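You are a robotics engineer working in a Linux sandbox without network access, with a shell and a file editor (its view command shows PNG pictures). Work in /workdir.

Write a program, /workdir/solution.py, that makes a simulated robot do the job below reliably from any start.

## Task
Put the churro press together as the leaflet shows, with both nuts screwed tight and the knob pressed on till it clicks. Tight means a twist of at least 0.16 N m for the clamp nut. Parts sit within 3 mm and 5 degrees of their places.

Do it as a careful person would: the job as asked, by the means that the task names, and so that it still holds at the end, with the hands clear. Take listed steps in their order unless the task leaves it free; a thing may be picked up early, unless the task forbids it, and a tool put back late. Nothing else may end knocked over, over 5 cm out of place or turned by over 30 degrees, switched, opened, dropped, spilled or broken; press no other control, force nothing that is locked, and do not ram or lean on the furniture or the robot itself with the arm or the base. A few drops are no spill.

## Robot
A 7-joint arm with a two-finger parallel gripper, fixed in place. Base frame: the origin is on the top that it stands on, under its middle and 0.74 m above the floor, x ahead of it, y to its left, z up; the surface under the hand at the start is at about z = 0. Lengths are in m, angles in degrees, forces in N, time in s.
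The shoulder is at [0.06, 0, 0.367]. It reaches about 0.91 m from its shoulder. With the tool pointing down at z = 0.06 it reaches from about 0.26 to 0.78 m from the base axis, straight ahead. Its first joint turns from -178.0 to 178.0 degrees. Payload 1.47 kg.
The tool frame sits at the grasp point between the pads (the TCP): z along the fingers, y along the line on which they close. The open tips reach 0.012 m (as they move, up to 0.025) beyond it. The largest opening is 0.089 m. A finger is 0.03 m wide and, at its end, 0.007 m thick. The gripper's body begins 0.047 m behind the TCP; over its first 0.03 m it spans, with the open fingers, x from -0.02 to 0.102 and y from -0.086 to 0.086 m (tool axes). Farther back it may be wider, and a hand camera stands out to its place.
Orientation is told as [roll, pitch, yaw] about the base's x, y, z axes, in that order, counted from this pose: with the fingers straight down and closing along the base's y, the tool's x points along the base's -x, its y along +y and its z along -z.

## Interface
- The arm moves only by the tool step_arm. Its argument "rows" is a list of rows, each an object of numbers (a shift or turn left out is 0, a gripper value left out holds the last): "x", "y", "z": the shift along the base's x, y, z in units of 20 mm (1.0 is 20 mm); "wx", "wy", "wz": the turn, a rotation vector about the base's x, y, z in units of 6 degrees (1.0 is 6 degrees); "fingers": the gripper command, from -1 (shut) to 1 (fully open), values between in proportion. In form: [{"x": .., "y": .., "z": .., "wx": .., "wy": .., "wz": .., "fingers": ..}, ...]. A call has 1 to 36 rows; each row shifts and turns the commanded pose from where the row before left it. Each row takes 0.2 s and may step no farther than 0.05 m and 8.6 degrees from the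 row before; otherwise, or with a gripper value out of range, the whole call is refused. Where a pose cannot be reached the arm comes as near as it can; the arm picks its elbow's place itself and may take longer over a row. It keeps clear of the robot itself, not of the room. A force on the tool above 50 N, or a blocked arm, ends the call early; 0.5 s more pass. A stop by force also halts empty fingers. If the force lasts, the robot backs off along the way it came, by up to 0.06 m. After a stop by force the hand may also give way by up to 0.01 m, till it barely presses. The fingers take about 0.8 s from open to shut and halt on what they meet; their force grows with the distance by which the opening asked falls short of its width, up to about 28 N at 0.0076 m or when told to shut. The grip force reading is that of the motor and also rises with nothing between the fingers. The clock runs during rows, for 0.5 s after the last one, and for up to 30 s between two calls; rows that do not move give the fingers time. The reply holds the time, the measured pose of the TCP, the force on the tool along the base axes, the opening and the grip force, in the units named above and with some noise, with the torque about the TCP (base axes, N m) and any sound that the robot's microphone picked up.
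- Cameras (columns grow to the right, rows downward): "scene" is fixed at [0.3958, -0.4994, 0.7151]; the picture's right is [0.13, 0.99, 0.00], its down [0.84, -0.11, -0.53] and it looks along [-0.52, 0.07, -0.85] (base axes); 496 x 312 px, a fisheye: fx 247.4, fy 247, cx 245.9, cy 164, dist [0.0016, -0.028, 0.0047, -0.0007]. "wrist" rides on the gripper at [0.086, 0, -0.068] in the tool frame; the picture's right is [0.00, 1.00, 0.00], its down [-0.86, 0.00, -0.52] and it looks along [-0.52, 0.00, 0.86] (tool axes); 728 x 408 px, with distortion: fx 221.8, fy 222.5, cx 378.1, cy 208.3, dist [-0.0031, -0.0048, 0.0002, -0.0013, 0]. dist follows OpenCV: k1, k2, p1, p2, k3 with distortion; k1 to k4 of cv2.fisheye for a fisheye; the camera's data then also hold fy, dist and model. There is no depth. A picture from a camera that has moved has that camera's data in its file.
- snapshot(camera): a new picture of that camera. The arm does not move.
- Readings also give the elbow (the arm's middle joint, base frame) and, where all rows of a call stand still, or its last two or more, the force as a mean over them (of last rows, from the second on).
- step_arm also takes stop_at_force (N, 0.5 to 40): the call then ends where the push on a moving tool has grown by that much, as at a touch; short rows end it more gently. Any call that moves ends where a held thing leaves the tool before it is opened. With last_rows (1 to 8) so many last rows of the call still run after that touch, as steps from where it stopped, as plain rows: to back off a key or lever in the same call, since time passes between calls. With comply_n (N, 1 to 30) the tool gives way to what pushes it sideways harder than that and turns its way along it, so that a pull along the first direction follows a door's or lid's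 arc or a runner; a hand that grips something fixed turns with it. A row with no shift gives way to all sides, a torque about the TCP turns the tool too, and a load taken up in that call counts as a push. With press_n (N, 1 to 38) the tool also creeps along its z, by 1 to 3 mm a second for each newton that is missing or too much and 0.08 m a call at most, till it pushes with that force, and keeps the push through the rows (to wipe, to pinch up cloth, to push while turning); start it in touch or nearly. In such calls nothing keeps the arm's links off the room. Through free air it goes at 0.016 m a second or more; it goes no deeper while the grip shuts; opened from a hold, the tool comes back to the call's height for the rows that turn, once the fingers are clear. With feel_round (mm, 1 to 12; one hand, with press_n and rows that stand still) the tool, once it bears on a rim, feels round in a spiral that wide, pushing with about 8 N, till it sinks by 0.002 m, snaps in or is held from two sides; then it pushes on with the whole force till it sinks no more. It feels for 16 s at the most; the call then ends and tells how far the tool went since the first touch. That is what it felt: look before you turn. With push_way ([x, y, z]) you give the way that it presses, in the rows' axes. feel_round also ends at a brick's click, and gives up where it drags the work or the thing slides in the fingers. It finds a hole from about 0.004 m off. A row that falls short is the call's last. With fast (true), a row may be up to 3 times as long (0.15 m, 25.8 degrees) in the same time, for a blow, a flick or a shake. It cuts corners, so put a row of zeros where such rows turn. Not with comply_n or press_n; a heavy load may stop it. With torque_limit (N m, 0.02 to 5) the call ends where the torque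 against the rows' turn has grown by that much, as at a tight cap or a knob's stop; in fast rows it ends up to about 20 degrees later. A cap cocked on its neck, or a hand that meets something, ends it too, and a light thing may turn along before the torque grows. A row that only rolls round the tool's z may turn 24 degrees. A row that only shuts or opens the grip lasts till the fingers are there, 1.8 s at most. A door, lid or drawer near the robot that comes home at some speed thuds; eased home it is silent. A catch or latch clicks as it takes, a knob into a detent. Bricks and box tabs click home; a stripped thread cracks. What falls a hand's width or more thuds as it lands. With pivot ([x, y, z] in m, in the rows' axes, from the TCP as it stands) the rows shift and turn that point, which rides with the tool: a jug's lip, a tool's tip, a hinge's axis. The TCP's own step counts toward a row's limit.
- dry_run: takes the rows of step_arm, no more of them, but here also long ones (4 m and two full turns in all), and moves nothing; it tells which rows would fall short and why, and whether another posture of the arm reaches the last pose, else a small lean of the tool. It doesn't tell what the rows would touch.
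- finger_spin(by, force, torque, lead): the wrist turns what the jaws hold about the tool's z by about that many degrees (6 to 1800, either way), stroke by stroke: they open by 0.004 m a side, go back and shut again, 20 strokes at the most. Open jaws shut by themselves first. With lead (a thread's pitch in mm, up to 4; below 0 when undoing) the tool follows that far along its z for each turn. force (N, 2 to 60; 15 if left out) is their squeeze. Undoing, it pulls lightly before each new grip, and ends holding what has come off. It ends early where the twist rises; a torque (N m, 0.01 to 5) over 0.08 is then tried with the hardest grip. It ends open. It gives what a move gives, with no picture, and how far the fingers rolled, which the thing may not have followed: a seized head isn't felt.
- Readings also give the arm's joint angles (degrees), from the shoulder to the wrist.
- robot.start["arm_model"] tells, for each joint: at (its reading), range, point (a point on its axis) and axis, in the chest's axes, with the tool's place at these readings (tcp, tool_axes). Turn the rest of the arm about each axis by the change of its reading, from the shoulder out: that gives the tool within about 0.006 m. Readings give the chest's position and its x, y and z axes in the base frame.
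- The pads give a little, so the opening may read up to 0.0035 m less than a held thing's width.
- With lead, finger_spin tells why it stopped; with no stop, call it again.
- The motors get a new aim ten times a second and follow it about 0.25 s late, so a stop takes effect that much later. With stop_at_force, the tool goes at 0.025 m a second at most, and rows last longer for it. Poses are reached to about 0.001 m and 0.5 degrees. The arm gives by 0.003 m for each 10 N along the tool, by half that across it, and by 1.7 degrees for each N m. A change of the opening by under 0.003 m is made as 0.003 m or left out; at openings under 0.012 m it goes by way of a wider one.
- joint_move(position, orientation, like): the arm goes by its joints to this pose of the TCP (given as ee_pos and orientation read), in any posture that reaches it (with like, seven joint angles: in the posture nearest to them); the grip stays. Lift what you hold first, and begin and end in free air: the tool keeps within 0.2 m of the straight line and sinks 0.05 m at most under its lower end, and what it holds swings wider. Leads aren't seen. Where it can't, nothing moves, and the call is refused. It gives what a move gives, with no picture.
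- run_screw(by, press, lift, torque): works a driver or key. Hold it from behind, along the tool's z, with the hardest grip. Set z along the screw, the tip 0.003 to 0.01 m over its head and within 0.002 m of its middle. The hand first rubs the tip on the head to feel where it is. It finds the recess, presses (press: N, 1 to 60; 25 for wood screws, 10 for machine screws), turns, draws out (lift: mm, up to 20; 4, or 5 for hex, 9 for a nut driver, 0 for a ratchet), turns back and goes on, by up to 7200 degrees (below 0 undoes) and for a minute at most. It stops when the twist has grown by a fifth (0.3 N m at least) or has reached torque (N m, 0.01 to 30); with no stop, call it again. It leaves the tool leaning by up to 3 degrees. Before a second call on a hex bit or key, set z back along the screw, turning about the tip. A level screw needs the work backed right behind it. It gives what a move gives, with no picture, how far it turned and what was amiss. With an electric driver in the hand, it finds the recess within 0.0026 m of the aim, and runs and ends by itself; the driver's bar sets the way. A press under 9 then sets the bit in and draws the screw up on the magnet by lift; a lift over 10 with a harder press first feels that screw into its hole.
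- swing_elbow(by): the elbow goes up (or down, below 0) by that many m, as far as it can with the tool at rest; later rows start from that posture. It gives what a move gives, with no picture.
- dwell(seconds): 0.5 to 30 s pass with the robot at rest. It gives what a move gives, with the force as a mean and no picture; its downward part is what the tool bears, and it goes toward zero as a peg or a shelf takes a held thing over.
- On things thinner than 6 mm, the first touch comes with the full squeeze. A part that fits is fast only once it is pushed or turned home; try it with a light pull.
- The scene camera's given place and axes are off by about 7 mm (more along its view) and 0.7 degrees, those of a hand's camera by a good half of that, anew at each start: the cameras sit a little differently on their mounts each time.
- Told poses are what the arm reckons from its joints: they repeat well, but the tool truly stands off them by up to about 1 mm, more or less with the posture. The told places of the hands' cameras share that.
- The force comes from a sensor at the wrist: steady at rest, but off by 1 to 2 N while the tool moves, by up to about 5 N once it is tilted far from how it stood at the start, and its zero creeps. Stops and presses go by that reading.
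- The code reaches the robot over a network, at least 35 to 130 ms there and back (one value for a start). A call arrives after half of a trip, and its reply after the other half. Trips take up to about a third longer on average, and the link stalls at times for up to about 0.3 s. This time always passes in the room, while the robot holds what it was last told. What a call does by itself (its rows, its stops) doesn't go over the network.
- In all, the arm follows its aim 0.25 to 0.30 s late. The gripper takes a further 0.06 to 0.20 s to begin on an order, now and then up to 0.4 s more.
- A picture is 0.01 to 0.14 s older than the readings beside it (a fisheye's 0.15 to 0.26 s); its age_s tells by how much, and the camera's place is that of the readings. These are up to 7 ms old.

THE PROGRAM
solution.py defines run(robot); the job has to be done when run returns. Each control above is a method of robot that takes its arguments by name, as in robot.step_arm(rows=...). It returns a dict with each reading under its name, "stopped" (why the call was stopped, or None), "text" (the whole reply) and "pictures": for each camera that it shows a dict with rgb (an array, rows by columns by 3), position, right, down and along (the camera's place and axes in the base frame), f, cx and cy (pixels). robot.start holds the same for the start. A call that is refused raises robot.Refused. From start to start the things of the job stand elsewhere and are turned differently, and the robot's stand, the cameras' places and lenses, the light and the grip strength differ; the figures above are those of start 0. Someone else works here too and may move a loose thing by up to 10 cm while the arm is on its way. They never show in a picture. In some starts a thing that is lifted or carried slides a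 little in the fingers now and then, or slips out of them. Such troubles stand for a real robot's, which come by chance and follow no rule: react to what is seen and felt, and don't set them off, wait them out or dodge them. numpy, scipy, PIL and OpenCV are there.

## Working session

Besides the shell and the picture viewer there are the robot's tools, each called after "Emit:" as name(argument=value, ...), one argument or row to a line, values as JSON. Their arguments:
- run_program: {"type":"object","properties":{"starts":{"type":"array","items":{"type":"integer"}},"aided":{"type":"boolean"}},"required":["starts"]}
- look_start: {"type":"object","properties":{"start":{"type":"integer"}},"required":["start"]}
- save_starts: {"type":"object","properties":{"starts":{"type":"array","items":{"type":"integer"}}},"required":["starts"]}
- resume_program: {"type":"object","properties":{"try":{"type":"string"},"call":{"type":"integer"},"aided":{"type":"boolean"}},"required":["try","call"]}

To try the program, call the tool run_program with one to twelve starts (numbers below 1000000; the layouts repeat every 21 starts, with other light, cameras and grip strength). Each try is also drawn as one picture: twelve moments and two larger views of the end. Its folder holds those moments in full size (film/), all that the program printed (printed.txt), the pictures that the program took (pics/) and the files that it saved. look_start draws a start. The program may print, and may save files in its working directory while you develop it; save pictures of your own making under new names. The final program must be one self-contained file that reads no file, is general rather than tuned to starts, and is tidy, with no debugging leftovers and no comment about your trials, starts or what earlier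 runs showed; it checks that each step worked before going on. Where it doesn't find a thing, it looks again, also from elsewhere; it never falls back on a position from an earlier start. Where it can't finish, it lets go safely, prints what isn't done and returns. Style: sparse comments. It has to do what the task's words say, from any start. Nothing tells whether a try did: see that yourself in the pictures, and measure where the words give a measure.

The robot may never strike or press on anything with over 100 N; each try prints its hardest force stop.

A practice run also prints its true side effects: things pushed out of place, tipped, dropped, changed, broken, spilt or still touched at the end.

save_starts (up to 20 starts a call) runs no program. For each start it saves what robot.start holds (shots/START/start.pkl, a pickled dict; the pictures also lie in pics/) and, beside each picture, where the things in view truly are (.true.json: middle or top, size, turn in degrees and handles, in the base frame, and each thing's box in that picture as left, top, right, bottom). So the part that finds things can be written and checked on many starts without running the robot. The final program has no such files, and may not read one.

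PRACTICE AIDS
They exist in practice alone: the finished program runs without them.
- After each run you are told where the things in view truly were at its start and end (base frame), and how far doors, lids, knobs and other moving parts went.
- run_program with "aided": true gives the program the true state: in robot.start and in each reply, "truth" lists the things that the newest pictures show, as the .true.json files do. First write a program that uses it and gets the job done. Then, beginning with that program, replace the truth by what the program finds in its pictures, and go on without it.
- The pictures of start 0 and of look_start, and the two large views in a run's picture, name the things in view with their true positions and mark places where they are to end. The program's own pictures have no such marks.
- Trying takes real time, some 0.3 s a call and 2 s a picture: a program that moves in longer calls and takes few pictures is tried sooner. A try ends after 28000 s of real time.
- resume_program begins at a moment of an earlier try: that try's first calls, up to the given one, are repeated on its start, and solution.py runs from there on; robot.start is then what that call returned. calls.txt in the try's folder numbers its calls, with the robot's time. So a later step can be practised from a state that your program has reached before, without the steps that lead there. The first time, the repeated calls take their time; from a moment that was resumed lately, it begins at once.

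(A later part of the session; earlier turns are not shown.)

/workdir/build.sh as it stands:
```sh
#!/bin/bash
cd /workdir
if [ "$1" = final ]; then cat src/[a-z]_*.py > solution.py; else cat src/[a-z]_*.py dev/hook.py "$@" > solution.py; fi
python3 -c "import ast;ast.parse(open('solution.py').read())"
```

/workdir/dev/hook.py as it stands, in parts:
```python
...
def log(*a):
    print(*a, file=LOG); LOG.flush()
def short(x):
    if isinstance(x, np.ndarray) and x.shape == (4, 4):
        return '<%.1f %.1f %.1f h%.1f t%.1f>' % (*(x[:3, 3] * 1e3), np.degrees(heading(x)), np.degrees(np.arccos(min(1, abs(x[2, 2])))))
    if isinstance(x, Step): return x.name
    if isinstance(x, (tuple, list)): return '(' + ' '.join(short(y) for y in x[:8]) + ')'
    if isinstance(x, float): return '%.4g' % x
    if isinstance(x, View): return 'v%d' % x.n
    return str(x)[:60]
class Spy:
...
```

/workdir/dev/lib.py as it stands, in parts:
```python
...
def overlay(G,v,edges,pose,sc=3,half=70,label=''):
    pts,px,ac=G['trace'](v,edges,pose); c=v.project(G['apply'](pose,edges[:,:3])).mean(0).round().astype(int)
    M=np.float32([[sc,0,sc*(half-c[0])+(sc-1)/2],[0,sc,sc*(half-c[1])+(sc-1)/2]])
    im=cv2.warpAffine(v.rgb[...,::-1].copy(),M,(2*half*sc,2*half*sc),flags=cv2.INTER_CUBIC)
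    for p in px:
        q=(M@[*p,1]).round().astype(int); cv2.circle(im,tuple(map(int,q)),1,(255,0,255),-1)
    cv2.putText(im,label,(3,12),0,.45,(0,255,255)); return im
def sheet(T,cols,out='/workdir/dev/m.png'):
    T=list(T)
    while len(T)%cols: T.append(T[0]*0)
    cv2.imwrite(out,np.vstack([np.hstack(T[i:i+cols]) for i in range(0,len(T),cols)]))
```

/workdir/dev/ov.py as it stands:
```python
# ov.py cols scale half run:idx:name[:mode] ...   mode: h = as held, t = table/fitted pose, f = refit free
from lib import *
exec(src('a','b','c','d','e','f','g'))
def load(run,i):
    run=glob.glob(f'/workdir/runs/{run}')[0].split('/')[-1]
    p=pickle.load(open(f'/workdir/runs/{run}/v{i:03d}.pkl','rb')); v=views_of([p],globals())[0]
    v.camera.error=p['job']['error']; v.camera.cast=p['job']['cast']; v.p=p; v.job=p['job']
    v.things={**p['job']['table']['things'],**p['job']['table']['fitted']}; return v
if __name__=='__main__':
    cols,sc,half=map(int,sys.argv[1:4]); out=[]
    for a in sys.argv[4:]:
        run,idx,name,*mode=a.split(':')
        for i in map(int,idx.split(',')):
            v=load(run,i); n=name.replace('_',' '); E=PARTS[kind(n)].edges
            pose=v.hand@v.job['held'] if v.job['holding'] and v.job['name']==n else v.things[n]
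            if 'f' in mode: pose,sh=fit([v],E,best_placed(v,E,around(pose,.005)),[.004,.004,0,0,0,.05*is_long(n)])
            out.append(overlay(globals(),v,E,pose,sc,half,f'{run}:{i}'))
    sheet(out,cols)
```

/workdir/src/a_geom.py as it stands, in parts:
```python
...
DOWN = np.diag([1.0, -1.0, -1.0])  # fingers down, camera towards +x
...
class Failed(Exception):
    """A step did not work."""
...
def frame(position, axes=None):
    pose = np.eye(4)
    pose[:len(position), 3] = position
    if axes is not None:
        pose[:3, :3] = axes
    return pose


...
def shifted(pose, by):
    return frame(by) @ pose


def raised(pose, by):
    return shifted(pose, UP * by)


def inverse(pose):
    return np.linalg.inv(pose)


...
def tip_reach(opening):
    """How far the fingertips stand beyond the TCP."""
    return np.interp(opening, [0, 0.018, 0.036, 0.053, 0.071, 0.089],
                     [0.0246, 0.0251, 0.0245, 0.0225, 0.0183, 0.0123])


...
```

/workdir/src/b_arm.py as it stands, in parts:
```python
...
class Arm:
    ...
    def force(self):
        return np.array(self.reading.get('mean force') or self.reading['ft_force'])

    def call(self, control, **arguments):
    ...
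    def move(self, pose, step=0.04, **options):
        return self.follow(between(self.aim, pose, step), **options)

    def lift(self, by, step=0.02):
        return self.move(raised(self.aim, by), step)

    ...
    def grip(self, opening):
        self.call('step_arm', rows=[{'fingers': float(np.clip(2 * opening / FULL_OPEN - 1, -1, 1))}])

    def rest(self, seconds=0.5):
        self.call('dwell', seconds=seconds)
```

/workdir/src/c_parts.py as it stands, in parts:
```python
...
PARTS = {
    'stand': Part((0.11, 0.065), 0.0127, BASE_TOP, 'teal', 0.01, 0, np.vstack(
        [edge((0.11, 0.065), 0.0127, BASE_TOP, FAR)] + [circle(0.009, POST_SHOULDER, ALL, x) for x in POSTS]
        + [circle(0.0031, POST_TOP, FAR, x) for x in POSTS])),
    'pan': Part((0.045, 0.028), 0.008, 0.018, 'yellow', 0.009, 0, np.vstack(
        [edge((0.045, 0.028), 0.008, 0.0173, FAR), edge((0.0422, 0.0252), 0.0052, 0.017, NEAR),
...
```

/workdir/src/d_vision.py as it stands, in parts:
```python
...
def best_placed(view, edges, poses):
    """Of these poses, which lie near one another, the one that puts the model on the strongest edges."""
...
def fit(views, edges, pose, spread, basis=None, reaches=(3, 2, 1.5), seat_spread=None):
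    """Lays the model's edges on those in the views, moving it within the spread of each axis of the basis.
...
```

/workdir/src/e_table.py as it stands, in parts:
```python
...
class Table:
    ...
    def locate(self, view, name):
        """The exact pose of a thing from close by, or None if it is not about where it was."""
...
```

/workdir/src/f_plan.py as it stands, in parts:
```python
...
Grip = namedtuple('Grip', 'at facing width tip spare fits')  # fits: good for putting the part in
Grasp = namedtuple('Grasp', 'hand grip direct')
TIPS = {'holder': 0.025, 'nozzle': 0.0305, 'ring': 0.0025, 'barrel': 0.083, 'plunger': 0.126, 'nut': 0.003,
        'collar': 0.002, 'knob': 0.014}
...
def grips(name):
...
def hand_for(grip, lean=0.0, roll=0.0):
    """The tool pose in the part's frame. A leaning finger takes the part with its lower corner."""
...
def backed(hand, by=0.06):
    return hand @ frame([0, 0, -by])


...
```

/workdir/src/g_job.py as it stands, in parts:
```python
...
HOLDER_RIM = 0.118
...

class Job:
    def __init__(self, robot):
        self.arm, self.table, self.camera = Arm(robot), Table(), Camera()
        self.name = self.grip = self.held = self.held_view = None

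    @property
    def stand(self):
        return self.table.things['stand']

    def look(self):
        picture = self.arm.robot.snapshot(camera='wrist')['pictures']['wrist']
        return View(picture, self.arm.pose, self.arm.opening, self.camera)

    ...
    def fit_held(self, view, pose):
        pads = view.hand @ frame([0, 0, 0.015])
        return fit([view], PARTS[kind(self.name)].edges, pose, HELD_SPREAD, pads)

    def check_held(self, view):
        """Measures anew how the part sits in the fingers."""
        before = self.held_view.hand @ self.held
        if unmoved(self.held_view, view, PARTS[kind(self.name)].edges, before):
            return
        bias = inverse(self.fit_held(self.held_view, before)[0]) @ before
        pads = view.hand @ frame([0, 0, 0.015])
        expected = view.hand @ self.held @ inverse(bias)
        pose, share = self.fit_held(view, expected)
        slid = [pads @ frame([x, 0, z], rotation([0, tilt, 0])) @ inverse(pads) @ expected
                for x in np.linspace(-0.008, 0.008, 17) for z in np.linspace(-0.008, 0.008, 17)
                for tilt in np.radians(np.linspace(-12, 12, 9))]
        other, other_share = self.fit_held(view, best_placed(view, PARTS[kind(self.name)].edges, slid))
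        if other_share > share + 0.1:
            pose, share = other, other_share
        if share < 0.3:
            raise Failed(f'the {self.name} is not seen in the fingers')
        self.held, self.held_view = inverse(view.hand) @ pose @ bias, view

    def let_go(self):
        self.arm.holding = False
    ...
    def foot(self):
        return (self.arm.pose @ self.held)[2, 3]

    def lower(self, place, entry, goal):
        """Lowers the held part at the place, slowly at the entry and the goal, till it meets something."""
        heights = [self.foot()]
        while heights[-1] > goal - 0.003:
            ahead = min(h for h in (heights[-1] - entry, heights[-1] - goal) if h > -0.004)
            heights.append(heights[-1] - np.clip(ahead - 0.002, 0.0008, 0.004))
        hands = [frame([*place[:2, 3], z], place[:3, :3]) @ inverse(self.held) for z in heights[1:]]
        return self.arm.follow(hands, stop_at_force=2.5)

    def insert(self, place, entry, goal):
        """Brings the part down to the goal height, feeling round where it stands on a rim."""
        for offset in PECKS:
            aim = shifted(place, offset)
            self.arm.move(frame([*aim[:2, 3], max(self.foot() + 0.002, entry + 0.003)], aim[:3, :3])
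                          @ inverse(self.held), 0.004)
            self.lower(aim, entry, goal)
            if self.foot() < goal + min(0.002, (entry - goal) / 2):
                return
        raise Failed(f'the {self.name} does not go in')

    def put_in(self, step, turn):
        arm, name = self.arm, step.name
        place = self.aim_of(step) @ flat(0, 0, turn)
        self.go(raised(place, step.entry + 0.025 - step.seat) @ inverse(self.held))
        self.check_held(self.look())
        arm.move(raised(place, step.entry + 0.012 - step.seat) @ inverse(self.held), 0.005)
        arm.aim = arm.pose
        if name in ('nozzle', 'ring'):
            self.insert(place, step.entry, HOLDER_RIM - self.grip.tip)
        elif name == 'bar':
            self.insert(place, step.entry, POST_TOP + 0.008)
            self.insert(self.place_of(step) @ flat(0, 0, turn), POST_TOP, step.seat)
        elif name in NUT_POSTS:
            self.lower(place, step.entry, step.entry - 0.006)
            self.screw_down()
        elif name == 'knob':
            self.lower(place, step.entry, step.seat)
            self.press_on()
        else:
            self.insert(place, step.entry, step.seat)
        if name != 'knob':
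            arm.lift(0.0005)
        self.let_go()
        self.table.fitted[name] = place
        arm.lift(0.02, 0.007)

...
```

View /workdir/dev/m.png

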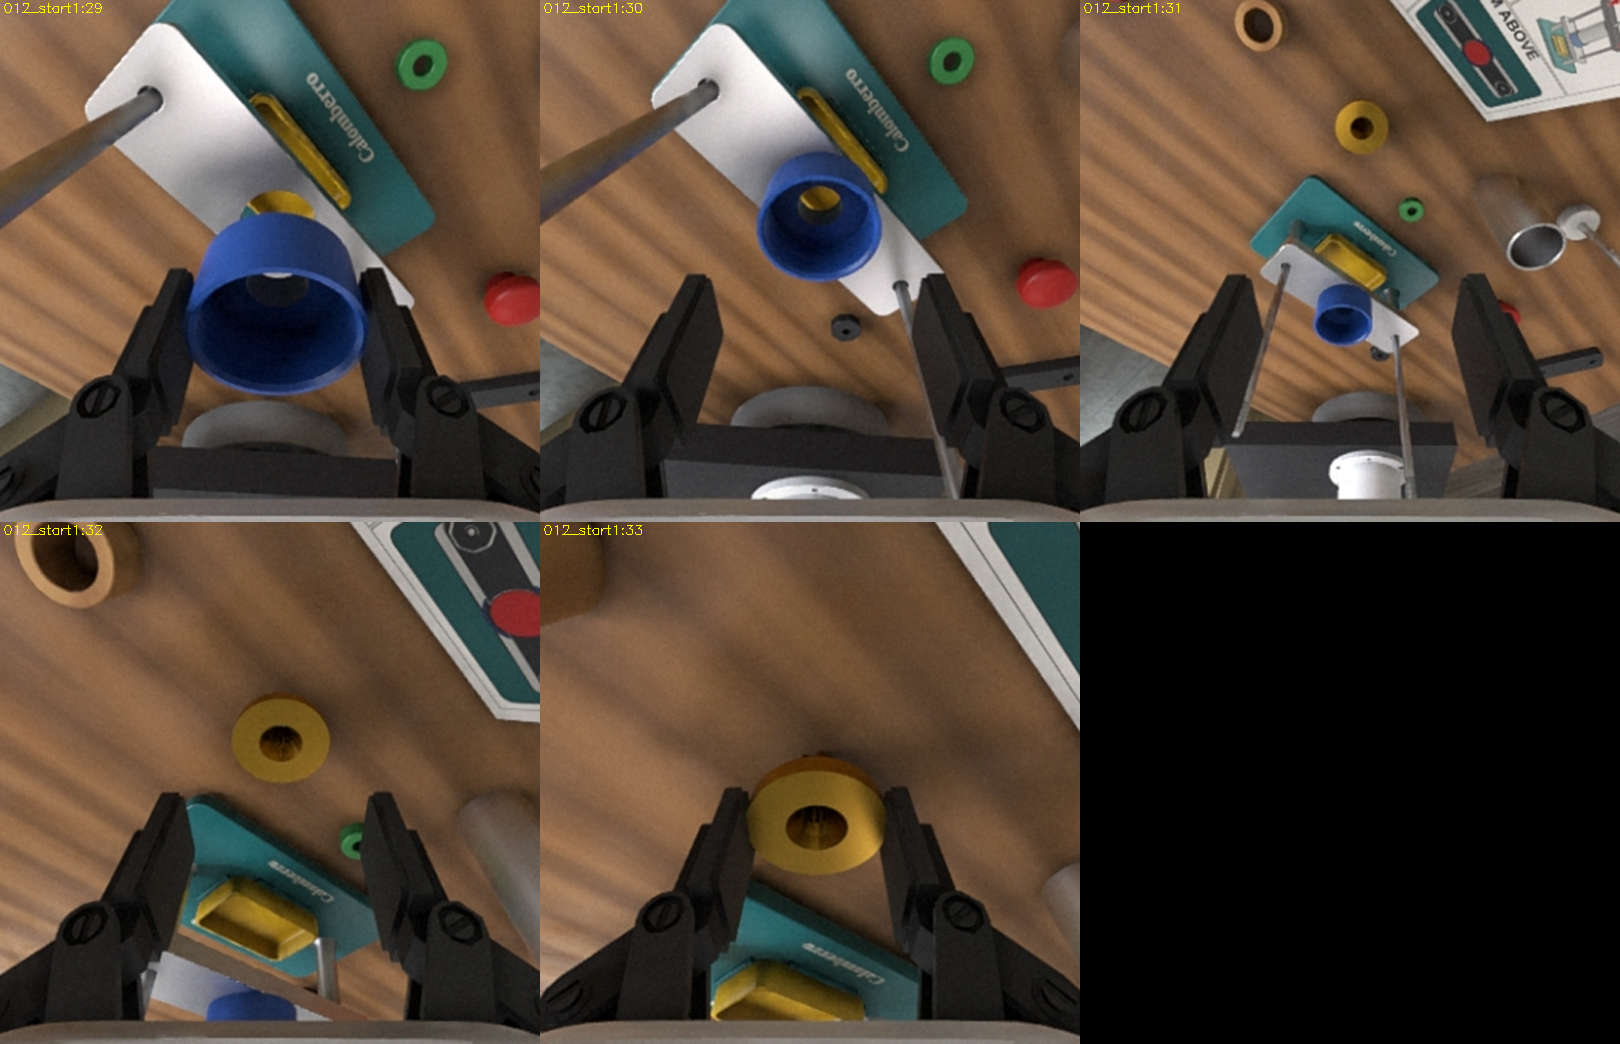

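```bash
cd /workdir; cat > dev/resume.py <<'E'
def restored(robot, run, idx):
    p = pickle.load(open(f'/workdir/runs/{run}/v{idx:03d}.pkl', 'rb')); j = Job(Spy(robot)); s = p['job']
    j.camera.error, j.camera.cast = s['error'], s['cast']; j.table.__dict__.update(s['table'])
    j.name, j.held, j.arm.holding = s['name'], s['held'], s['holding']
    if j.name: j.grip = [g for g in grips(j.name) if g.fits][0]
    if 'ee_pos' not in j.arm.reading: j.arm.rest(); j.arm.aim = j.arm.pose
    return j
E
cat > dev/t_noz.py <<'E'
def run(robot):
    j = restored(robot, '012_start1', 32); arm = j.arm; E = PARTS['nozzle'].edges
    for tip, ask in ((0.0305, 0.038), (0.0305, 0.047), (0.028, 0.038), (0.028, 0.047), (0.025, 0.038), (0.025, 0.047), (0.02, 0.038)):
        pose = j.table.locate(j.look(), 'nozzle'); j.table.things['nozzle'] = pose
        hand = pose @ hand_for(Grip((0, 0), 0, 0.05, tip, 0.012, True))
        arm.move(backed(hand, .03)); arm.aim = arm.pose; arm.move(hand, 0.01, still=1); arm.grip(ask); out = []
        v = j.look(); j.name = 'nozzle'; p0 = fit([v], E, pose, [.003, .003, 0, 0, 0, 0])[0]; held = inverse(v.hand) @ p0
        arm.lift(0.008, 0.004)
        for t in (0.5, 3, 6):
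            arm.rest(t); v = j.look()
            p = best_placed(v, E, [raised(v.hand @ held, -z) for z in np.arange(-.002, .009, .0005)]); p, sh = fit([v], E, p, [.001, .001, .003, 0.05, 0.05, 0]); out.append((short(inverse(v.hand) @ p), arm.opening, arm.force[2]))
        print(tip, ask, arm.reading['finger_force'], short(held), out)
        arm.move(raised(arm.aim, -0.009), 0.001, stop_at_force=2); arm.grip(0.062); arm.move(backed(hand), still=1)
E
./build.sh dev/resume.py dev/t_noz.py
```

```text
(no output)
```

Emit:
resume_program(
  try="012_start1",
  call=158,
  aided=true,
)

```text
start 1: the program ran to its end; ended at 395 s after 105 calls; force stops 0; side effects: none; picture: runs/013_start1/film.png
truly, at the start (base frame, m): press stand middle [0.408, 0.029, 0.122], turned -133.0 degrees; drip pan middle [0.614, 0.191, 0.009], turned -36.0 degrees; bridge plate middle [0.513, 0.293, 0.006], turned -120.0 degrees; nozzle holder middle [0.835, 0.238, 0.022], turned 62.0 degrees; star nozzle middle [0.585, 0.011, 0.019], turned 16.0 degrees; seal ring middle [0.712, 0.222, 0.004], turned 109.0 degrees; dough barrel middle [0.5, -0.144, 0.055], turned -133.0 degrees; dough plunger middle [0.465, -0.248, 0.076], turned 97.0 degrees; stop collar middle [0.481, -0.047, 0.006], turned -51.0 degrees; clamp nut middle [0.762, 0.366, 0.008], turned -61.0 degrees; clamp nut middle [0.227, -0.016, 0.008], turned 56.0 degrees; palm knob middle [0.317, -0.184, 0.017], turned -81.0 degrees
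truly, at the end (base frame, m): press stand middle [0.408, 0.029, 0.122], turned -133.0 degrees; drip pan middle [0.408, 0.03, 0.024], turned 48.0 degrees; bridge plate middle [0.409, 0.029, 0.081], turned -133.0 degrees; nozzle holder middle [0.41, 0.029, 0.095], turned 127.0 degrees; star nozzle middle [0.586, 0.01, 0.019], turned 15.0 degrees; seal ring middle [0.712, 0.222, 0.004], turned 109.0 degrees; dough barrel middle [0.5, -0.144, 0.055], turned -133.0 degrees; dough plunger middle [0.465, -0.248, 0.076], turned 97.0 degrees; stop collar middle [0.481, -0.047, 0.006], turned -51.0 degrees; clamp nut middle [0.762, 0.366, 0.008], turned -61.0 degrees; clamp nut middle [0.227, -0.016, 0.008], turned 56.0 degrees; palm knob middle [0.317, -0.184, 0.017], turned -81.0 degrees; nozzle rest middle [0.668, 0.095, 0.016], turned 45.0 degrees; churro press leaflet middle [0.8, -0.037, 0.133], turned -135.0 degrees
0.0305 0.038 28.3 <-0.9 0.2 53.7 h0.0 t0.2> [('<-1.1 -0.1 53.8 h0.0 t0.4>', 0.0481, np.float64(-1.23)), ('<-1.1 -0.1 53.7 h-0.0 t0.3>', 0.0481, np.float64(-1.24)), ('<-1.1 -0.1 53.7 h0.0 t0.3>', 0.0481, np.float64(-1.22))]
0.0305 0.047 3.7 <-0.4 0.7 52.4 h0.0 t0.3> [('<-0.5 0.5 52.9 h0.0 t0.1>', 0.0481, np.float64(-1.19)), ('<-0.5 0.5 52.9 h0.0 t0.1>', 0.0481, np.float64(-1.17)), ('<-0.5 0.5 52.9 h0.0 t0.1>', 0.0481, np.float64(-1.21))]
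0.028 0.038 27.1 <-0.4 0.5 51.3 h0.1 t0.3> [('<-0.6 0.2 51.1 h0.1 t0.2>', 0.0481, np.float64(-1.11)), ('<-0.6 0.3 51.1 h0.1 t0.3>', 0.0481, np.float64(-1.13)), ('<-0.6 0.3 51.1 h0.1 t0.2>', 0.0481, np.float64(-1.09))]
0.028 0.047 3.1 <-1.6 0.2 50.5 h0.1 t0.3> [('<-1.8 0.2 50.9 h0.1 t0.7>', 0.0481, np.float64(-1.04)), ('<-1.8 0.2 50.9 h0.1 t0.6>', 0.0481, np.float64(-1.07)), ('<-1.9 0.2 50.9 h0.1 t0.7>', 0.0481, np.float64(-1.05))]
0.025 0.038 26.4 <-0.1 0.4 47.0 h0.1 t0.2> [('<-0.1 0.2 47.2 h0.1 t0.4>', 0.0475, np.float64(-1.09)), ('<-0.0 0.2 47.3 h0.1 t0.5>', 0.0475, np.float64(-1.07)), ('<-0.0 0.2 47.3 h0.1 t0.5>', 0.0475, np.float64(-1.07))]
0.025 0.047 1.3 <-0.9 0.5 47.6 h-0.4 t0.4> [('<-0.9 0.3 49.2 h-0.4 t0.3>', 0.0481, np.float64(-0.99)), ('<-0.8 0.3 49.2 h-0.4 t0.2>', 0.0481, np.float64(-0.98)), ('<-0.9 0.3 49.2 h-0.4 t0.3>', 0.0481, np.float64(-0.96))]
0.02 0.038 26.8 <-0.7 0.4 43.1 h0.1 t0.3> [('<-0.9 0.0 43.0 h0.1 t0.7>', 0.0475, np.float64(-0.93)), ('<-0.9 0.1 43.0 h0.1 t0.8>', 0.0475, np.float64(-0.92)), ('<-0.9 0.1 43.0 h0.1 t0.7>', 0.0475, np.float64(-0.91))]
```

```bash
cd /workdir; cat > dev/t_noz.py <<'E'
def run(robot):
    j = restored(robot, '012_start1', 33); arm = j.arm; E = PARTS['nozzle'].edges
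    v = j.look(); j.name = 'nozzle'; held = frame([.0003, .0004, .0523], DOWN); arm.holding = True
    def state():
        v = j.look(); p = best_placed(v, E, [raised(v.hand @ held, -z) for z in np.arange(-.002, .009, .0005)]); p, sh = fit([v], E, p, [.001, .001, .003, 0.05, 0.05, 0]); return short(inverse(v.hand) @ p), arm.opening
    print(state())
    try:
        for step in (0.008, 0.016, 0.025, 0.033, 0.042, 0.049):
            arm.lift(0.22, step); print(step, 'up', state()); arm.lift(-0.22, step); print(step, 'down', state())
    except Slipped: print('slipped', step, arm.reading['text'][-300:], arm.reading['ee_pos'])
E
./build.sh dev/resume.py dev/t_noz.py
```

```text
(no output)
```

Emit:
resume_program(
  try="012_start1",
  call=164,
  aided=true,
)

```text
start 1: the program ran to its end; ended at 258 s after 3 calls; force stops 0; side effects: none; picture: runs/014_start1/film.png
truly, at the start (base frame, m): press stand middle [0.408, 0.029, 0.122], turned -133.0 degrees; drip pan middle [0.614, 0.191, 0.009], turned -36.0 degrees; bridge plate middle [0.513, 0.293, 0.006], turned -120.0 degrees; nozzle holder middle [0.835, 0.238, 0.022], turned 62.0 degrees; star nozzle middle [0.585, 0.011, 0.019], turned 16.0 degrees; seal ring middle [0.712, 0.222, 0.004], turned 109.0 degrees; dough barrel middle [0.5, -0.144, 0.055], turned -133.0 degrees; dough plunger middle [0.465, -0.248, 0.076], turned 97.0 degrees; stop collar middle [0.481, -0.047, 0.006], turned -51.0 degrees; clamp nut middle [0.762, 0.366, 0.008], turned -61.0 degrees; clamp nut middle [0.227, -0.016, 0.008], turned 56.0 degrees; palm knob middle [0.317, -0.184, 0.017], turned -81.0 degrees
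truly, at the end (base frame, m): press stand middle [0.408, 0.029, 0.122], turned -133.0 degrees; drip pan middle [0.408, 0.03, 0.024], turned 48.0 degrees; bridge plate middle [0.409, 0.029, 0.081], turned -133.0 degrees; nozzle holder middle [0.41, 0.029, 0.095], turned 127.0 degrees; star nozzle middle [0.626, -0.054, 0.028], turned 86.0 degrees; seal ring middle [0.712, 0.222, 0.004], turned 109.0 degrees; dough barrel middle [0.5, -0.144, 0.055], turned -133.0 degrees; dough plunger middle [0.465, -0.248, 0.076], turned 97.0 degrees; guide bar middle [0.181, -0.282, 0.007], turned 111.0 degrees; stop collar middle [0.481, -0.047, 0.006], turned -51.0 degrees; clamp nut middle [0.762, 0.366, 0.008], turned -61.0 degrees; clamp nut middle [0.227, -0.016, 0.008], turned 56.0 degrees; palm knob middle [0.317, -0.184, 0.017], turned -81.0 degrees; nozzle rest middle [0.668, 0.095, 0.016], turned 45.0 degrees; churro press leaflet middle [0.803, -0.039, 0.133], turned -134.0 degrees
('<0.2 0.7 53.2 h0.0 t0.3>', 0.0481)
slipped 0.008  0.1]
elbow: [0.182, 0.009, 0.638]
joints allow a turn about the tool's z of: [180.0, -180.0]
chest position: [-0.0001, 0.0, 0.3671]
chest axes: [[1.0, 0.0, 0.0], [0.0, 1.0, 0.0], [0.0, 0.0, 1.0]]
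heard: thud
stopped in row 21: the held thing left the tool; the commanded pose is now the measured one [0.5837, 0.0104, 0.2584]
```

```bash
cd /workdir; cat > dev/t_noz.py <<'E'
def run(robot):
    j = restored(robot, '012_start1', 32); arm = j.arm; E = PARTS['nozzle'].edges
    pose = j.table.locate(j.look(), 'nozzle')
    hand = pose @ hand_for(Grip((0, 0), 0, 0.05, 0.018, 0.012, True))
    arm.move(backed(hand, .04)); arm.aim = arm.pose; arm.move(hand, 0.01, still=1); arm.grip(0.03)
    v = j.look(); held = inverse(v.hand) @ pose; arm.holding = True
    def state():
        v = j.look(); p = best_placed(v, E, [raised(v.hand @ held, -z) for z in np.arange(-.002, .009, .0005)]); p, sh = fit([v], E, p, [.001, .001, .003, 0.05, 0.05, 0]); return short(inverse(v.hand) @ p), arm.opening
    print(state())
    try:
        for step in (0.025, 0.042):
            arm.lift(0.28, step); print(step, 'up', state()); arm.lift(-0.28, step); print(step, 'down', state())
    except Slipped: print('slipped', step, arm.reading['text'][-100:], arm.reading['ee_pos'])
E
./build.sh dev/resume.py dev/t_noz.py
```

```text
(no output)
```

Emit:
resume_program(
  try="012_start1",
  call=158,
  aided=true,
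)

```text
start 1: the program ran to its end; ended at 261 s after 14 calls; force stops 0; side effects: churro nozzle is still touched; picture: runs/015_start1/film.png
truly, at the start (base frame, m): press stand middle [0.408, 0.029, 0.122], turned -133.0 degrees; drip pan middle [0.614, 0.191, 0.009], turned -36.0 degrees; bridge plate middle [0.513, 0.293, 0.006], turned -120.0 degrees; nozzle holder middle [0.835, 0.238, 0.022], turned 62.0 degrees; star nozzle middle [0.585, 0.011, 0.019], turned 16.0 degrees; seal ring middle [0.712, 0.222, 0.004], turned 109.0 degrees; dough barrel middle [0.5, -0.144, 0.055], turned -133.0 degrees; dough plunger middle [0.465, -0.248, 0.076], turned 97.0 degrees; stop collar middle [0.481, -0.047, 0.006], turned -51.0 degrees; clamp nut middle [0.762, 0.366, 0.008], turned -61.0 degrees; clamp nut middle [0.227, -0.016, 0.008], turned 56.0 degrees; palm knob middle [0.317, -0.184, 0.017], turned -81.0 degrees
truly, at the end (base frame, m): press stand middle [0.408, 0.029, 0.122], turned -133.0 degrees; drip pan middle [0.408, 0.03, 0.024], turned 48.0 degrees; bridge plate middle [0.409, 0.029, 0.081], turned -133.0 degrees; nozzle holder middle [0.41, 0.029, 0.095], turned 127.0 degrees; star nozzle middle [0.585, 0.01, 0.019], turned 16.0 degrees; seal ring middle [0.712, 0.222, 0.004], turned 109.0 degrees; dough barrel middle [0.5, -0.144, 0.055], turned -133.0 degrees; dough plunger middle [0.465, -0.248, 0.076], turned 97.0 degrees; stop collar middle [0.481, -0.047, 0.006], turned -51.0 degrees; clamp nut middle [0.762, 0.366, 0.008], turned -61.0 degrees; clamp nut middle [0.227, -0.016, 0.008], turned 56.0 degrees; palm knob middle [0.317, -0.184, 0.017], turned -81.0 degrees; nozzle rest middle [0.668, 0.095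, 0.016], turned 45.0 degrees; churro press leaflet middle [0.8, -0.037, 0.133], turned -135.0 degrees
('<0.0 -0.0 41.4 h0.0 t0.5>', 0.0475)
0.025 up ('<-0.1 0.0 40.9 h0.0 t0.4>', 0.0475)
0.025 down ('<-0.0 -0.0 41.0 h0.0 t0.4>', 0.0475)
0.042 up ('<-0.2 0.2 40.9 h0.0 t0.5>', 0.0475)
0.042 down ('<-0.4 0.4 40.8 h0.0 t0.4>', 0.0475)
```

```bash
cd /workdir; sed -i 's/0.05, 0.018, 0.012/0.05, 0.0305, 0.012/' dev/t_noz.py; ./build.sh dev/resume.py dev/t_noz.py
```

```text
(no output)
```

Emit:
resume_program(
  try="012_start1",
  call=158,
)

```text
start 1: the program ran to its end; ended at 261 s after 14 calls; force stops 0; side effects: churro nozzle is still touched; picture: runs/016_start1/film.png
truly, at the start (base frame, m): press stand middle [0.408, 0.029, 0.122], turned -133.0 degrees; drip pan middle [0.614, 0.191, 0.009], turned -36.0 degrees; bridge plate middle [0.513, 0.293, 0.006], turned -120.0 degrees; nozzle holder middle [0.835, 0.238, 0.022], turned 62.0 degrees; star nozzle middle [0.585, 0.011, 0.019], turned 16.0 degrees; seal ring middle [0.712, 0.222, 0.004], turned 109.0 degrees; dough barrel middle [0.5, -0.144, 0.055], turned -133.0 degrees; dough plunger middle [0.465, -0.248, 0.076], turned 97.0 degrees; stop collar middle [0.481, -0.047, 0.006], turned -51.0 degrees; clamp nut middle [0.762, 0.366, 0.008], turned -61.0 degrees; clamp nut middle [0.227, -0.016, 0.008], turned 56.0 degrees; palm knob middle [0.317, -0.184, 0.017], turned -81.0 degrees
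truly, at the end (base frame, m): press stand middle [0.408, 0.029, 0.122], turned -133.0 degrees; drip pan middle [0.408, 0.03, 0.024], turned 48.0 degrees; bridge plate middle [0.409, 0.029, 0.081], turned -133.0 degrees; nozzle holder middle [0.41, 0.029, 0.095], turned 127.0 degrees; star nozzle middle [0.584, 0.01, 0.019], turned 15.0 degrees; seal ring middle [0.712, 0.222, 0.004], turned 109.0 degrees; dough barrel middle [0.5, -0.144, 0.055], turned -133.0 degrees; dough plunger middle [0.465, -0.248, 0.076], turned 97.0 degrees; clamp nut middle [0.762, 0.366, 0.008], turned -61.0 degrees; clamp nut middle [0.227, -0.016, 0.008], turned 56.0 degrees; palm knob middle [0.317, -0.184, 0.017], turned -81.0 degrees; nozzle rest middle [0.668, 0.095, 0.016], turned 45.0 degrees; churro press leaflet middle [0.8, -0.037, 0.133], turned -135.0 degrees
('<0.2 -0.2 53.5 h0.0 t0.9>', 0.0481)
0.025 up ('<-0.0 -0.3 52.8 h0.0 t0.9>', 0.0481)
0.025 down ('<-0.2 -0.1 53.3 h0.0 t0.9>', 0.0481)
0.042 up ('<-0.2 -0.2 53.3 h0.0 t0.7>', 0.0481)
0.042 down ('<-0.3 0.1 52.8 h0.0 t1.0>', 0.0481)
```

```bash
cd /workdir; sed -i 's/0.05, 0.0305, 0.012/0.05, 0.025, 0.012/' dev/t_noz.py; ./build.sh dev/resume.py dev/t_noz.py
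```

```text
(no output)
```

Emit:
resume_program(
  try="012_start1",
  call=158,
)

```text
start 1: the program ran to its end; ended at 255 s after 9 calls; force stops 0; side effects: none; picture: runs/017_start1/film.png
truly, at the start (base frame, m): press stand middle [0.408, 0.029, 0.122], turned -133.0 degrees; drip pan middle [0.614, 0.191, 0.009], turned -36.0 degrees; bridge plate middle [0.513, 0.293, 0.006], turned -120.0 degrees; nozzle holder middle [0.835, 0.238, 0.022], turned 62.0 degrees; star nozzle middle [0.585, 0.011, 0.019], turned 16.0 degrees; seal ring middle [0.712, 0.222, 0.004], turned 109.0 degrees; dough barrel middle [0.5, -0.144, 0.055], turned -133.0 degrees; dough plunger middle [0.465, -0.248, 0.076], turned 97.0 degrees; stop collar middle [0.481, -0.047, 0.006], turned -51.0 degrees; clamp nut middle [0.762, 0.366, 0.008], turned -61.0 degrees; clamp nut middle [0.227, -0.016, 0.008], turned 56.0 degrees; palm knob middle [0.317, -0.184, 0.017], turned -81.0 degrees
truly, at the end (base frame, m): press stand middle [0.408, 0.029, 0.122], turned -133.0 degrees; drip pan middle [0.408, 0.03, 0.024], turned 48.0 degrees; bridge plate middle [0.409, 0.029, 0.081], turned -133.0 degrees; nozzle holder middle [0.41, 0.029, 0.095], turned 127.0 degrees; star nozzle middle [0.586, 0.138, 0.019], turned -16.0 degrees; seal ring middle [0.712, 0.222, 0.004], turned 109.0 degrees; dough barrel middle [0.5, -0.144, 0.055], turned -133.0 degrees; dough plunger middle [0.465, -0.248, 0.076], turned 97.0 degrees; guide bar middle [0.181, -0.282, 0.007], turned 111.0 degrees; stop collar middle [0.481, -0.047, 0.006], turned -51.0 degrees; clamp nut middle [0.762, 0.366, 0.008], turned -61.0 degrees; clamp nut middle [0.227, -0.016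, 0.008], turned 56.0 degrees; palm knob middle [0.317, -0.184, 0.017], turned -81.0 degrees; nozzle rest middle [0.668, 0.095, 0.016], turned 45.0 degrees; churro press leaflet middle [0.8, -0.037, 0.133], turned -135.0 degrees
('<0.6 -0.0 48.3 h0.0 t0.7>', 0.0481)
0.025 up ('<0.3 -0.2 47.6 h0.0 t0.7>', 0.0481)
slipped 0.025 ard: thud
stopped in row 5: the held thing left the tool; the commanded pose is now the measured one [0.5835, 0.0104, 0.2199]
```

```bash
cd /workdir; cat > dev/t_pl.py <<'E'
def run(robot):
    j = restored(robot, '012_start2', 21); arm = j.arm; S = j.stand
    place = S @ frame([0, 0, .076]); j.held_view = None
    def at(z, off): return frame([*(place[:2, 3] + off), z], place[:3, :3]) @ inverse(j.held)
    def rel(): return short(inverse(S) @ arm.pose @ j.held)
    for k, (off, press) in enumerate((((0.0015, 0), 4), ((0, 0.0018), 4), ((-0.0015, -0.0015), 6), ((0.002, 0.001), 3))):
        arm.move(at(0.26, (0, 0)), 0.005); arm.move(at(0.25, off), 0.004); arm.aim = arm.pose
        j.lower(shifted(place, off), 0.245, 0.2); log('touch', rel())
        for n in range(3):
            if j.foot() < 0.215: break
            arm.call('step_arm', rows=[{}] * 3, press_n=press, feel_round=3); arm.aim = arm.pose; log('felt', rel())
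        v = j.look(); p, sh = j.fit_held(v, v.hand @ j.held)
        arm.move(raised(arm.aim, 0.26 - j.foot()), 0.005)
E
./build.sh dev/resume.py dev/t_pl.py
```

```text
(no output)
```

Emit:
resume_program(
  try="012_start2",
  call=96,
)

```text
start 2: the program ran to its end; ended at 241 s after 25 calls; force stops 0; side effects: churro bridge is still touched; picture: runs/018_start2/film.png
truly, at the start (base frame, m): press stand middle [0.503, -0.044, 0.122], turned 138.0 degrees; drip pan middle [0.349, 0.115, 0.009], turned -53.0 degrees; bridge plate middle [0.232, -0.012, 0.006], turned -25.0 degrees; nozzle holder middle [0.189, 0.271, 0.022], turned -158.0 degrees; star nozzle middle [0.226, 0.353, 0.019], turned 34.0 degrees; seal ring middle [0.295, 0.227, 0.004], turned 31.0 degrees; dough barrel middle [0.578, -0.257, 0.055], turned 85.0 degrees; dough plunger middle [0.676, -0.152, 0.076], turned -47.0 degrees; guide bar middle [0.619, -0.345, 0.007], turned 55.0 degrees; stop collar middle [0.638, -0.001, 0.006], turned -109.0 degrees; clamp nut middle [0.315, 0.318, 0.008], turned 2.0 degrees; clamp nut middle [0.343, -0.237, 0.008], turned 35.0 degrees; palm knob middle [0.82, -0.299, 0.017], turned 112.0 degrees; churro press leaflet middle [0.537, 0.296, 0.133], turned -46.0 degrees; nozzle rest middle [0.4, 0.173, 0.016], turned 135.0 degrees
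truly, at the end (base frame, m): press stand middle [0.503, -0.044, 0.122], turned 138.0 degrees; drip pan middle [0.504, -0.045, 0.024], turned -42.0 degrees; bridge plate middle [0.503, -0.044, 0.261], turned -42.0 degrees; nozzle holder middle [0.189, 0.271, 0.022], turned -158.0 degrees; star nozzle middle [0.226, 0.353, 0.019], turned 34.0 degrees; seal ring middle [0.295, 0.227, 0.004], turned 31.0 degrees; dough barrel middle [0.578, -0.257, 0.055], turned 85.0 degrees; dough plunger middle [0.676, -0.152, 0.076], turned -47.0 degrees; guide bar middle [0.619, -0.345, 0.007], turned 55.0 degrees; stop collar middle [0.638, -0.001, 0.006], turned -109.0 degrees; clamp nut middle [0.343, -0.237, 0.008], turned 35.0 degrees; palm knob middle [0.82, -0.299, 0.017], turned 112.0 degrees; nozzle rest middle [0.4, 0.173, 0.016], turned 135.0 degrees; churro press leaflet middle [0.537, 0.296, 0.133], turned -46.0 degrees
```

```bash
cd /workdir; cut -c1-520 runs/018_start2/log.txt | sed 's/J \[[^]]*\]//'
```

```text
   #1 step_ 1 t 157.9 [0.4871, -0.0618, 0.2865] [-0.3, 0.2, 138.3] F [0.2, -0.1, -3.2] M [-0.05, 0.09, 0.02] op 0.0079 27.8  
   #2 step_ 3 t 159.1 [0.4891, -0.0618, 0.2766] [-0.3, 0.2, 138.3] F [0.2, -0.2, -2.5] M [-0.03, 0.08, 0.0] op 0.0079 27.8  
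> lower <504.6 -44.5 76.0 h137.8 t0.0> 0.245 0.2
   #3 step_ 26 2.5 t 160.2 [0.4885, -0.0613, 0.2749] [-0.2, 0.2, 137.8] F [0.4, -0.2, -2.9] M [-0.02, 0.1, 0.01] op 0.0079 27.7  ["stop 3: FORCE lies on the row's line, as far along as the tool got"]
< lower False <504.4 -44.5 248.4 h137.4 t0.1>
touch <-0.9 -0.8 248.4 h-0.3 t0.1>
   #4 step_ 3 4 3 t 172.0 [0.4876, -0.062, 0.1964] [-0.2, 0.2, 137.8] F [0.0, -0.3, -2.5] M [-0.01, 0.06, 0.0] op 0.0079 27.6  ['the tool went since the first touch: [-0.0011, -0.0008, -0.0615]']
felt <-0.7 0.3 169.9 h-0.3 t0.1>
   #5 picture v000
  fit_held <0.5 -22.9 26.7 h-179.9 t0.8> 0.42
   #6 step_ 19 t 176.7 [0.4875, -0.0622, 0.2855] [-0.2, 0.2, 137.8] F [0.2, -0.4, -2.8] M [0.01, 0.08, 0.0] op 0.0079 27.8  
   #7 step_ 1 t 177.6 [0.4875, -0.0622, 0.2854] [-0.1, 0.2, 138.3] F [0.1, -0.4, -2.9] M [0.0, 0.07, 0.0] op 0.0079 28.1  
   #8 step_ 3 t 178.8 [0.4874, -0.06, 0.276] [-0.1, 0.2, 138.3] F [0.4, -0.5, -2.6] M [0.02, 0.11, 0.0] op 0.0079 28.1  
> lower <503.1 -42.7 76.0 h137.8 t0.0> 0.245 0.2
   #9 step_ 26 2.5 t 179.9 [0.4885, -0.0599, 0.2755] [-0.1, 0.1, 138.3] F [0.5, 0.0, -1.7] M [-0.07, -0.01, 0.02] op 0.0079 27.7  ["stop 3: FORCE lies on the row's line, as far along as the tool got"]
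< lower False <504.2 -43.0 249.0 h137.9 t0.0>
touch <0.3 -1.8 249.0 h0.2 t0.0>
   #10 step_ 3 4 3 t 188.3 [0.4865, -0.0588, 0.2684] [-0.9, 3.6, 138.7] F [0.1, 0.3, -1.6] M [-0.06, -0.03, 0.04] op 0.0079 27.8  ['the tool went since the first touch: [-0.0018, 0.001, -0.0074]', 'stop 3: it sank and bears again, or is held from two sides; the commanded pose is now the measured one']
felt <1.1 -1.7 242.3 h0.6 t3.6>
   #11 step_ 3 4 3 t 202.8 [0.4871, -0.0607, 0.2094] [1.3, -1.5, 137.1] F [1.0, -0.3, -2.3] M [0.0, 0.03, 0.03] op 0.0079 27.9  ['the tool went since the first touch: [-0.0004, -0.0014, -0.0586]']
felt <1.0 0.4 182.3 h-1.0 t2.1>
   #12 picture v001
  fit_held <-0.1 -22.9 27.8 h180.0 t0.9> 0.45
   #13 step_ 16 t 206.7 [0.4871, -0.0605, 0.2883] [1.4, -1.7, 137.1] F [0.0, -0.2, -2.9] M [-0.02, 0.04, 0.0] op 0.0079 27.9  
   #14 step_ 1 t 207.6 [0.4874, -0.0614, 0.2877] [0.0, 0.0, 138.5] F [0.3, -0.3, -3.1] M [-0.01, 0.1, -0.01] op 0.0079 28.0  
   #15 step_ 3 t 208.8 [0.4865, -0.0629, 0.279] [-0.2, -0.5, 138.4] F [0.3, -1.1, 0.7] M [0.25, 0.12, 0.0] op 0.0079 27.7  
> lower <501.6 -46.0 76.0 h137.8 t0.0> 0.245 0.2
   #16 step_ 27 2.5 t 211.9 [0.4867, -0.0624, 0.2654] [-0.2, 0.0, 138.0] F [3.6, -1.1, -3.4] M [-0.05, 0.01, -0.13] op 0.0079 27.6  ["stop 12: FORCE lies on the row's line, as far along as the tool got"]
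< lower False <502.5 -45.5 238.9 h137.6 t0.1>
touch <-0.2 1.2 238.9 h-0.1 t0.1>
   #17 step_ 3 6 3 t 217.6 [0.4875, -0.0619, 0.2375] [-0.4, 0.0, 138.4] F [1.1, 0.0, -2.2] M [-0.04, 0.01, -0.02] op 0.0079 27.6  ['the tool went since the first touch: [0.0009, 0.0004, -0.0122]', 'stop 3: it sank and bears again, or is held from two sides; the commanded pose is now the measured one']
felt <-0.3 0.2 211.1 h0.3 t0.3>
   #18 picture v002
  fit_held <-0.1 -23.0 25.9 h-180.0 t0.3> 0.46
   #19 step_ 10 t 220.3 [0.4873, -0.0618, 0.286] [-0.4, 0.0, 138.4] F [-0.2, -0.4, -3.1] M [0.0, 0.02, 0.0] op 0.0079 27.9  
   #20 step_ 1 t 221.2 [0.4873, -0.0619, 0.2859] [-0.4, 0.0, 138.4] F [0.0, -0.5, -3.1] M [0.01, 0.04, 0.0] op 0.0079 27.8  
   #21 step_ 3 t 222.4 [0.489, -0.0613, 0.2762] [0.0, 0.1, 137.9] F [-2.3, -1.6, -2.2] M [-0.09, 0.11, -0.19] op 0.0079 28.7  
> lower <505.1 -43.5 76.0 h137.8 t0.0> 0.245 0.2
   #22 step_ 26 2.5 t 223.7 [0.4891, -0.0611, 0.2731] [0.0, 0.1, 137.9] F [-2.4, -1.8, -2.0] M [-0.1, 0.08, -0.19] op 0.0079 28.2  ["stop 4: FORCE lies on the row's line, as far along as the tool got"]
< lower False <504.9 -44.3 246.6 h137.5 t0.1>
touch <-1.2 -1.3 246.6 h-0.2 t0.1>
   #23 step_ 3 3 3 t 237.8 [0.4866, -0.0627, 0.2369] [-3.8, -0.2, 138.2] F [0.8, -0.9, -2.8] M [-0.08, 0.07, -0.04] op 0.0079 27.6  ['the tool went since the first touch: [-0.0024, -0.0018, -0.0304]', 'stop 3: it sank and bears again, or is held from two sides; the commanded pose is now the measured one']
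felt <-0.1 -0.1 211.9 h0.1 t3.7>
   #24 picture v003
  fit_held <0.0 -22.6 26.3 h-179.8 t0.1> 0.42
   #25 step_ 10 t 240.5 [0.4866, -0.0629, 0.2853] [-3.8, -0.2, 138.2] F [0.1, 0.1, -3.0] M [-0.07, 0.05, -0.01] op 0.0079 28.6  
```

```bash
cd /workdir/dev; cat > t9.py <<'E'
from ov import *
exec(open('hook.py').read().split('def short')[1].split('class Spy')[0].join(['def short','']))
class R: start={'ee_pos':[0,0,0],'orientation':[0,0,0]}
out=[]
for run,i in [('012_start2',21)]+[('018_start2',k) for k in range(4)]:
    j=Job(R); j.held_view=load('012_start2',20); v=load(run,i); j.name='plate'; j.held=load('012_start2',21).job['held']
    j.check_held(v); print(short(j.held), j.fit_held(v,v.hand@j.held)[1]); out.append(overlay(globals(),v,PARTS['plate'].edges,v.hand@j.held,2,170))
sheet(out[:3],3)
E
python3 t9.py
```

```text
<0.4 -23.0 26.5 h-179.6 t0.1> 0.8620689655172413
<-0.4 -23.1 31.2 h-179.8 t0.3> 0.8424657534246576
<-0.1 -23.2 30.9 h-179.9 t2.6> 0.8466666666666667
<-1.3 -23.2 30.2 h-179.8 t6.4> 0.8819444444444444
<-1.2 -22.8 31.5 h-179.6 t6.2> 0.863013698630137
```

View /workdir/dev/m.png

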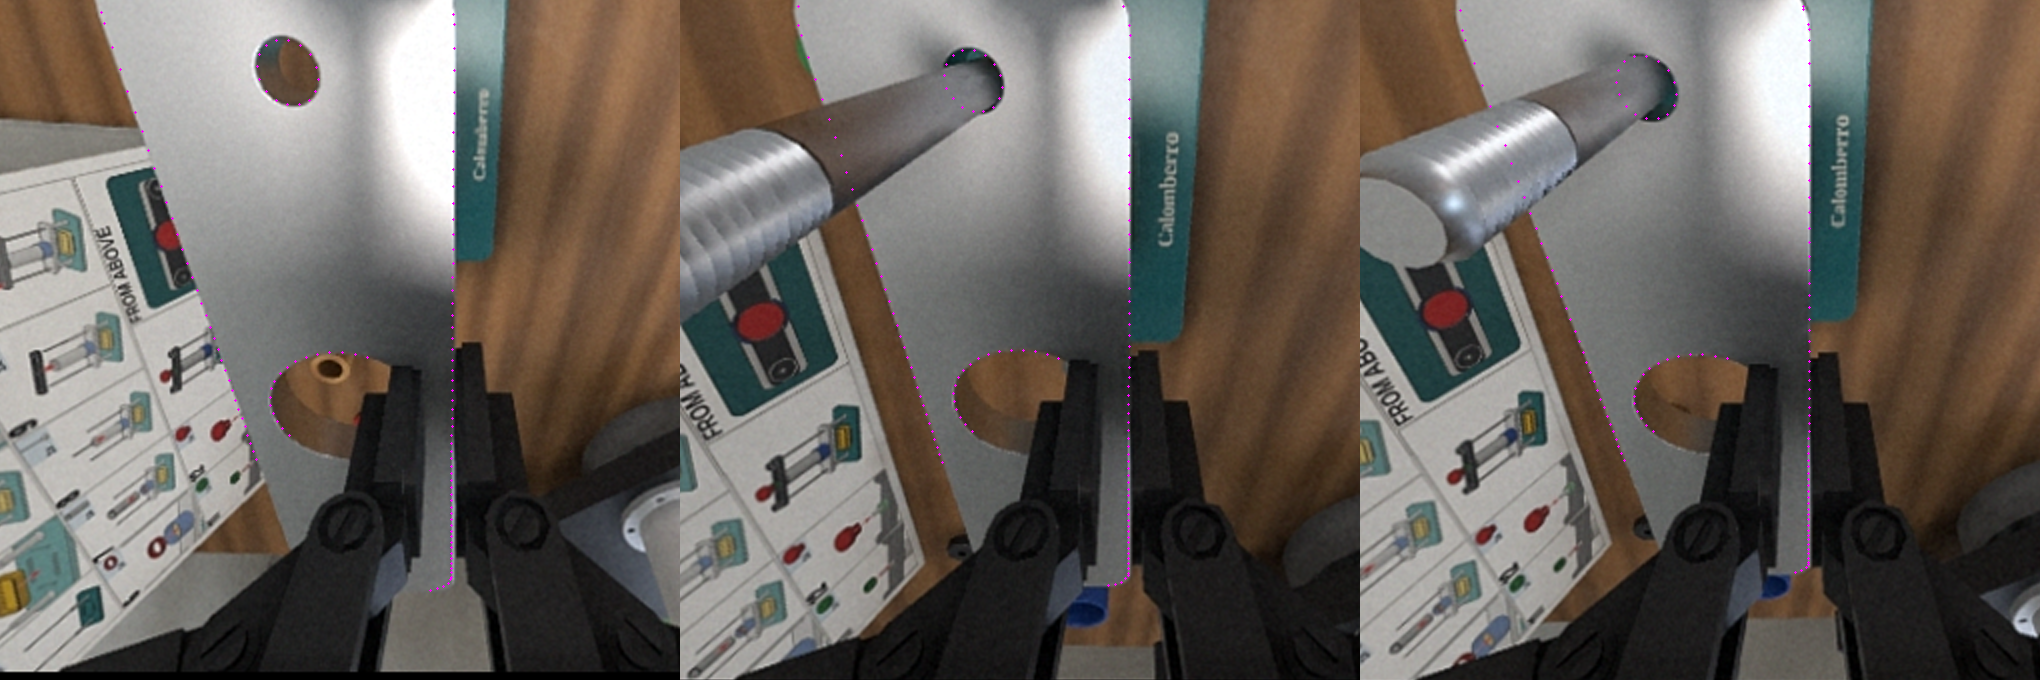

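```bash
cd /workdir; python3 - <<'E'
p='src/g_job.py'; s=open(p).read()
a=s.index("    def insert(self"); b=s.index("    def put_in(")
s=s[:a]+'''    def hold_at(self, place, foot):
        self.arm.move(frame([*place[:2, 3], foot], place[:3, :3]) @ inverse(self.held), 0.004)

    def insert(self, place, entry, goal):
        """Brings the part down to the goal height, feeling round where it stands on a rim."""
        arm, deep_enough = self.arm, goal + min(0.002, (entry - goal) / 2)
        for _ in range(6):
            self.lower(place, entry, goal)
            slid = self.check_held(self.look())
            if self.foot() < deep_enough:
                return
            if slid:
                self.hold_at(place, self.foot() + 0.004)
                continue
            arm.call('step_arm', rows=[{}] * 2, press_n=3, feel_round=3)
            arm.aim = arm.pose
            self.check_held(self.look())
            if self.foot() < entry - 0.002:
                place = frame(np.r_[(arm.pose @ self.held)[:2, 3], 0], place[:3, :3])
            self.hold_at(place, self.foot() + 0.002)
        raise Failed(f'the {self.name} does not go in')

'''+s[b:]
s=s.replace('''before):
            return
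''','''before):
            return False
''').replace('''inverse(view.hand) @ pose @ bias, view
''','''inverse(view.hand) @ pose @ bias, view
        return True
''').replace('"""Measures anew how the part sits in the fingers."""','"""Measures anew how the part sits in the fingers; True if it has slid."""')
a=s.index("PECKS = "); b=s.index("\n\nclass Job"); s=s[:a]+s[b:]
s=s.replace('''        arm.move(raised(place, step.entry + 0.012 - step.seat) @ inverse(self.held), 0.005)
''','''        self.hold_at(place, step.entry + 0.012)
''')
s=s.replace('''            self.insert(place, step.entry, HOLDER_RIM - self.grip.tip)
''','''            tips = (inverse(self.held) @ [0, 0, tip_reach(arm.opening), 1])[2]
            self.lower(place, 1, HOLDER_RIM - tips)
''')
s=s.replace("ahead = min(h for h in (heights[-1] - entry, heights[-1] - goal) if h > -0.004)","ahead = min(h for h in heights[-1] - np.array([entry, goal]) if h > -0.004)")
open(p,'w').write(s)
p='src/f_plan.py'; s=open(p).read()
s=s.replace("'nozzle': 0.0305, 'ring': 0.0025","'nozzle': 0.025, 'ring': 0.002")
open(p,'w').write(s)
E
./build.sh
```

```text
(no output)
```

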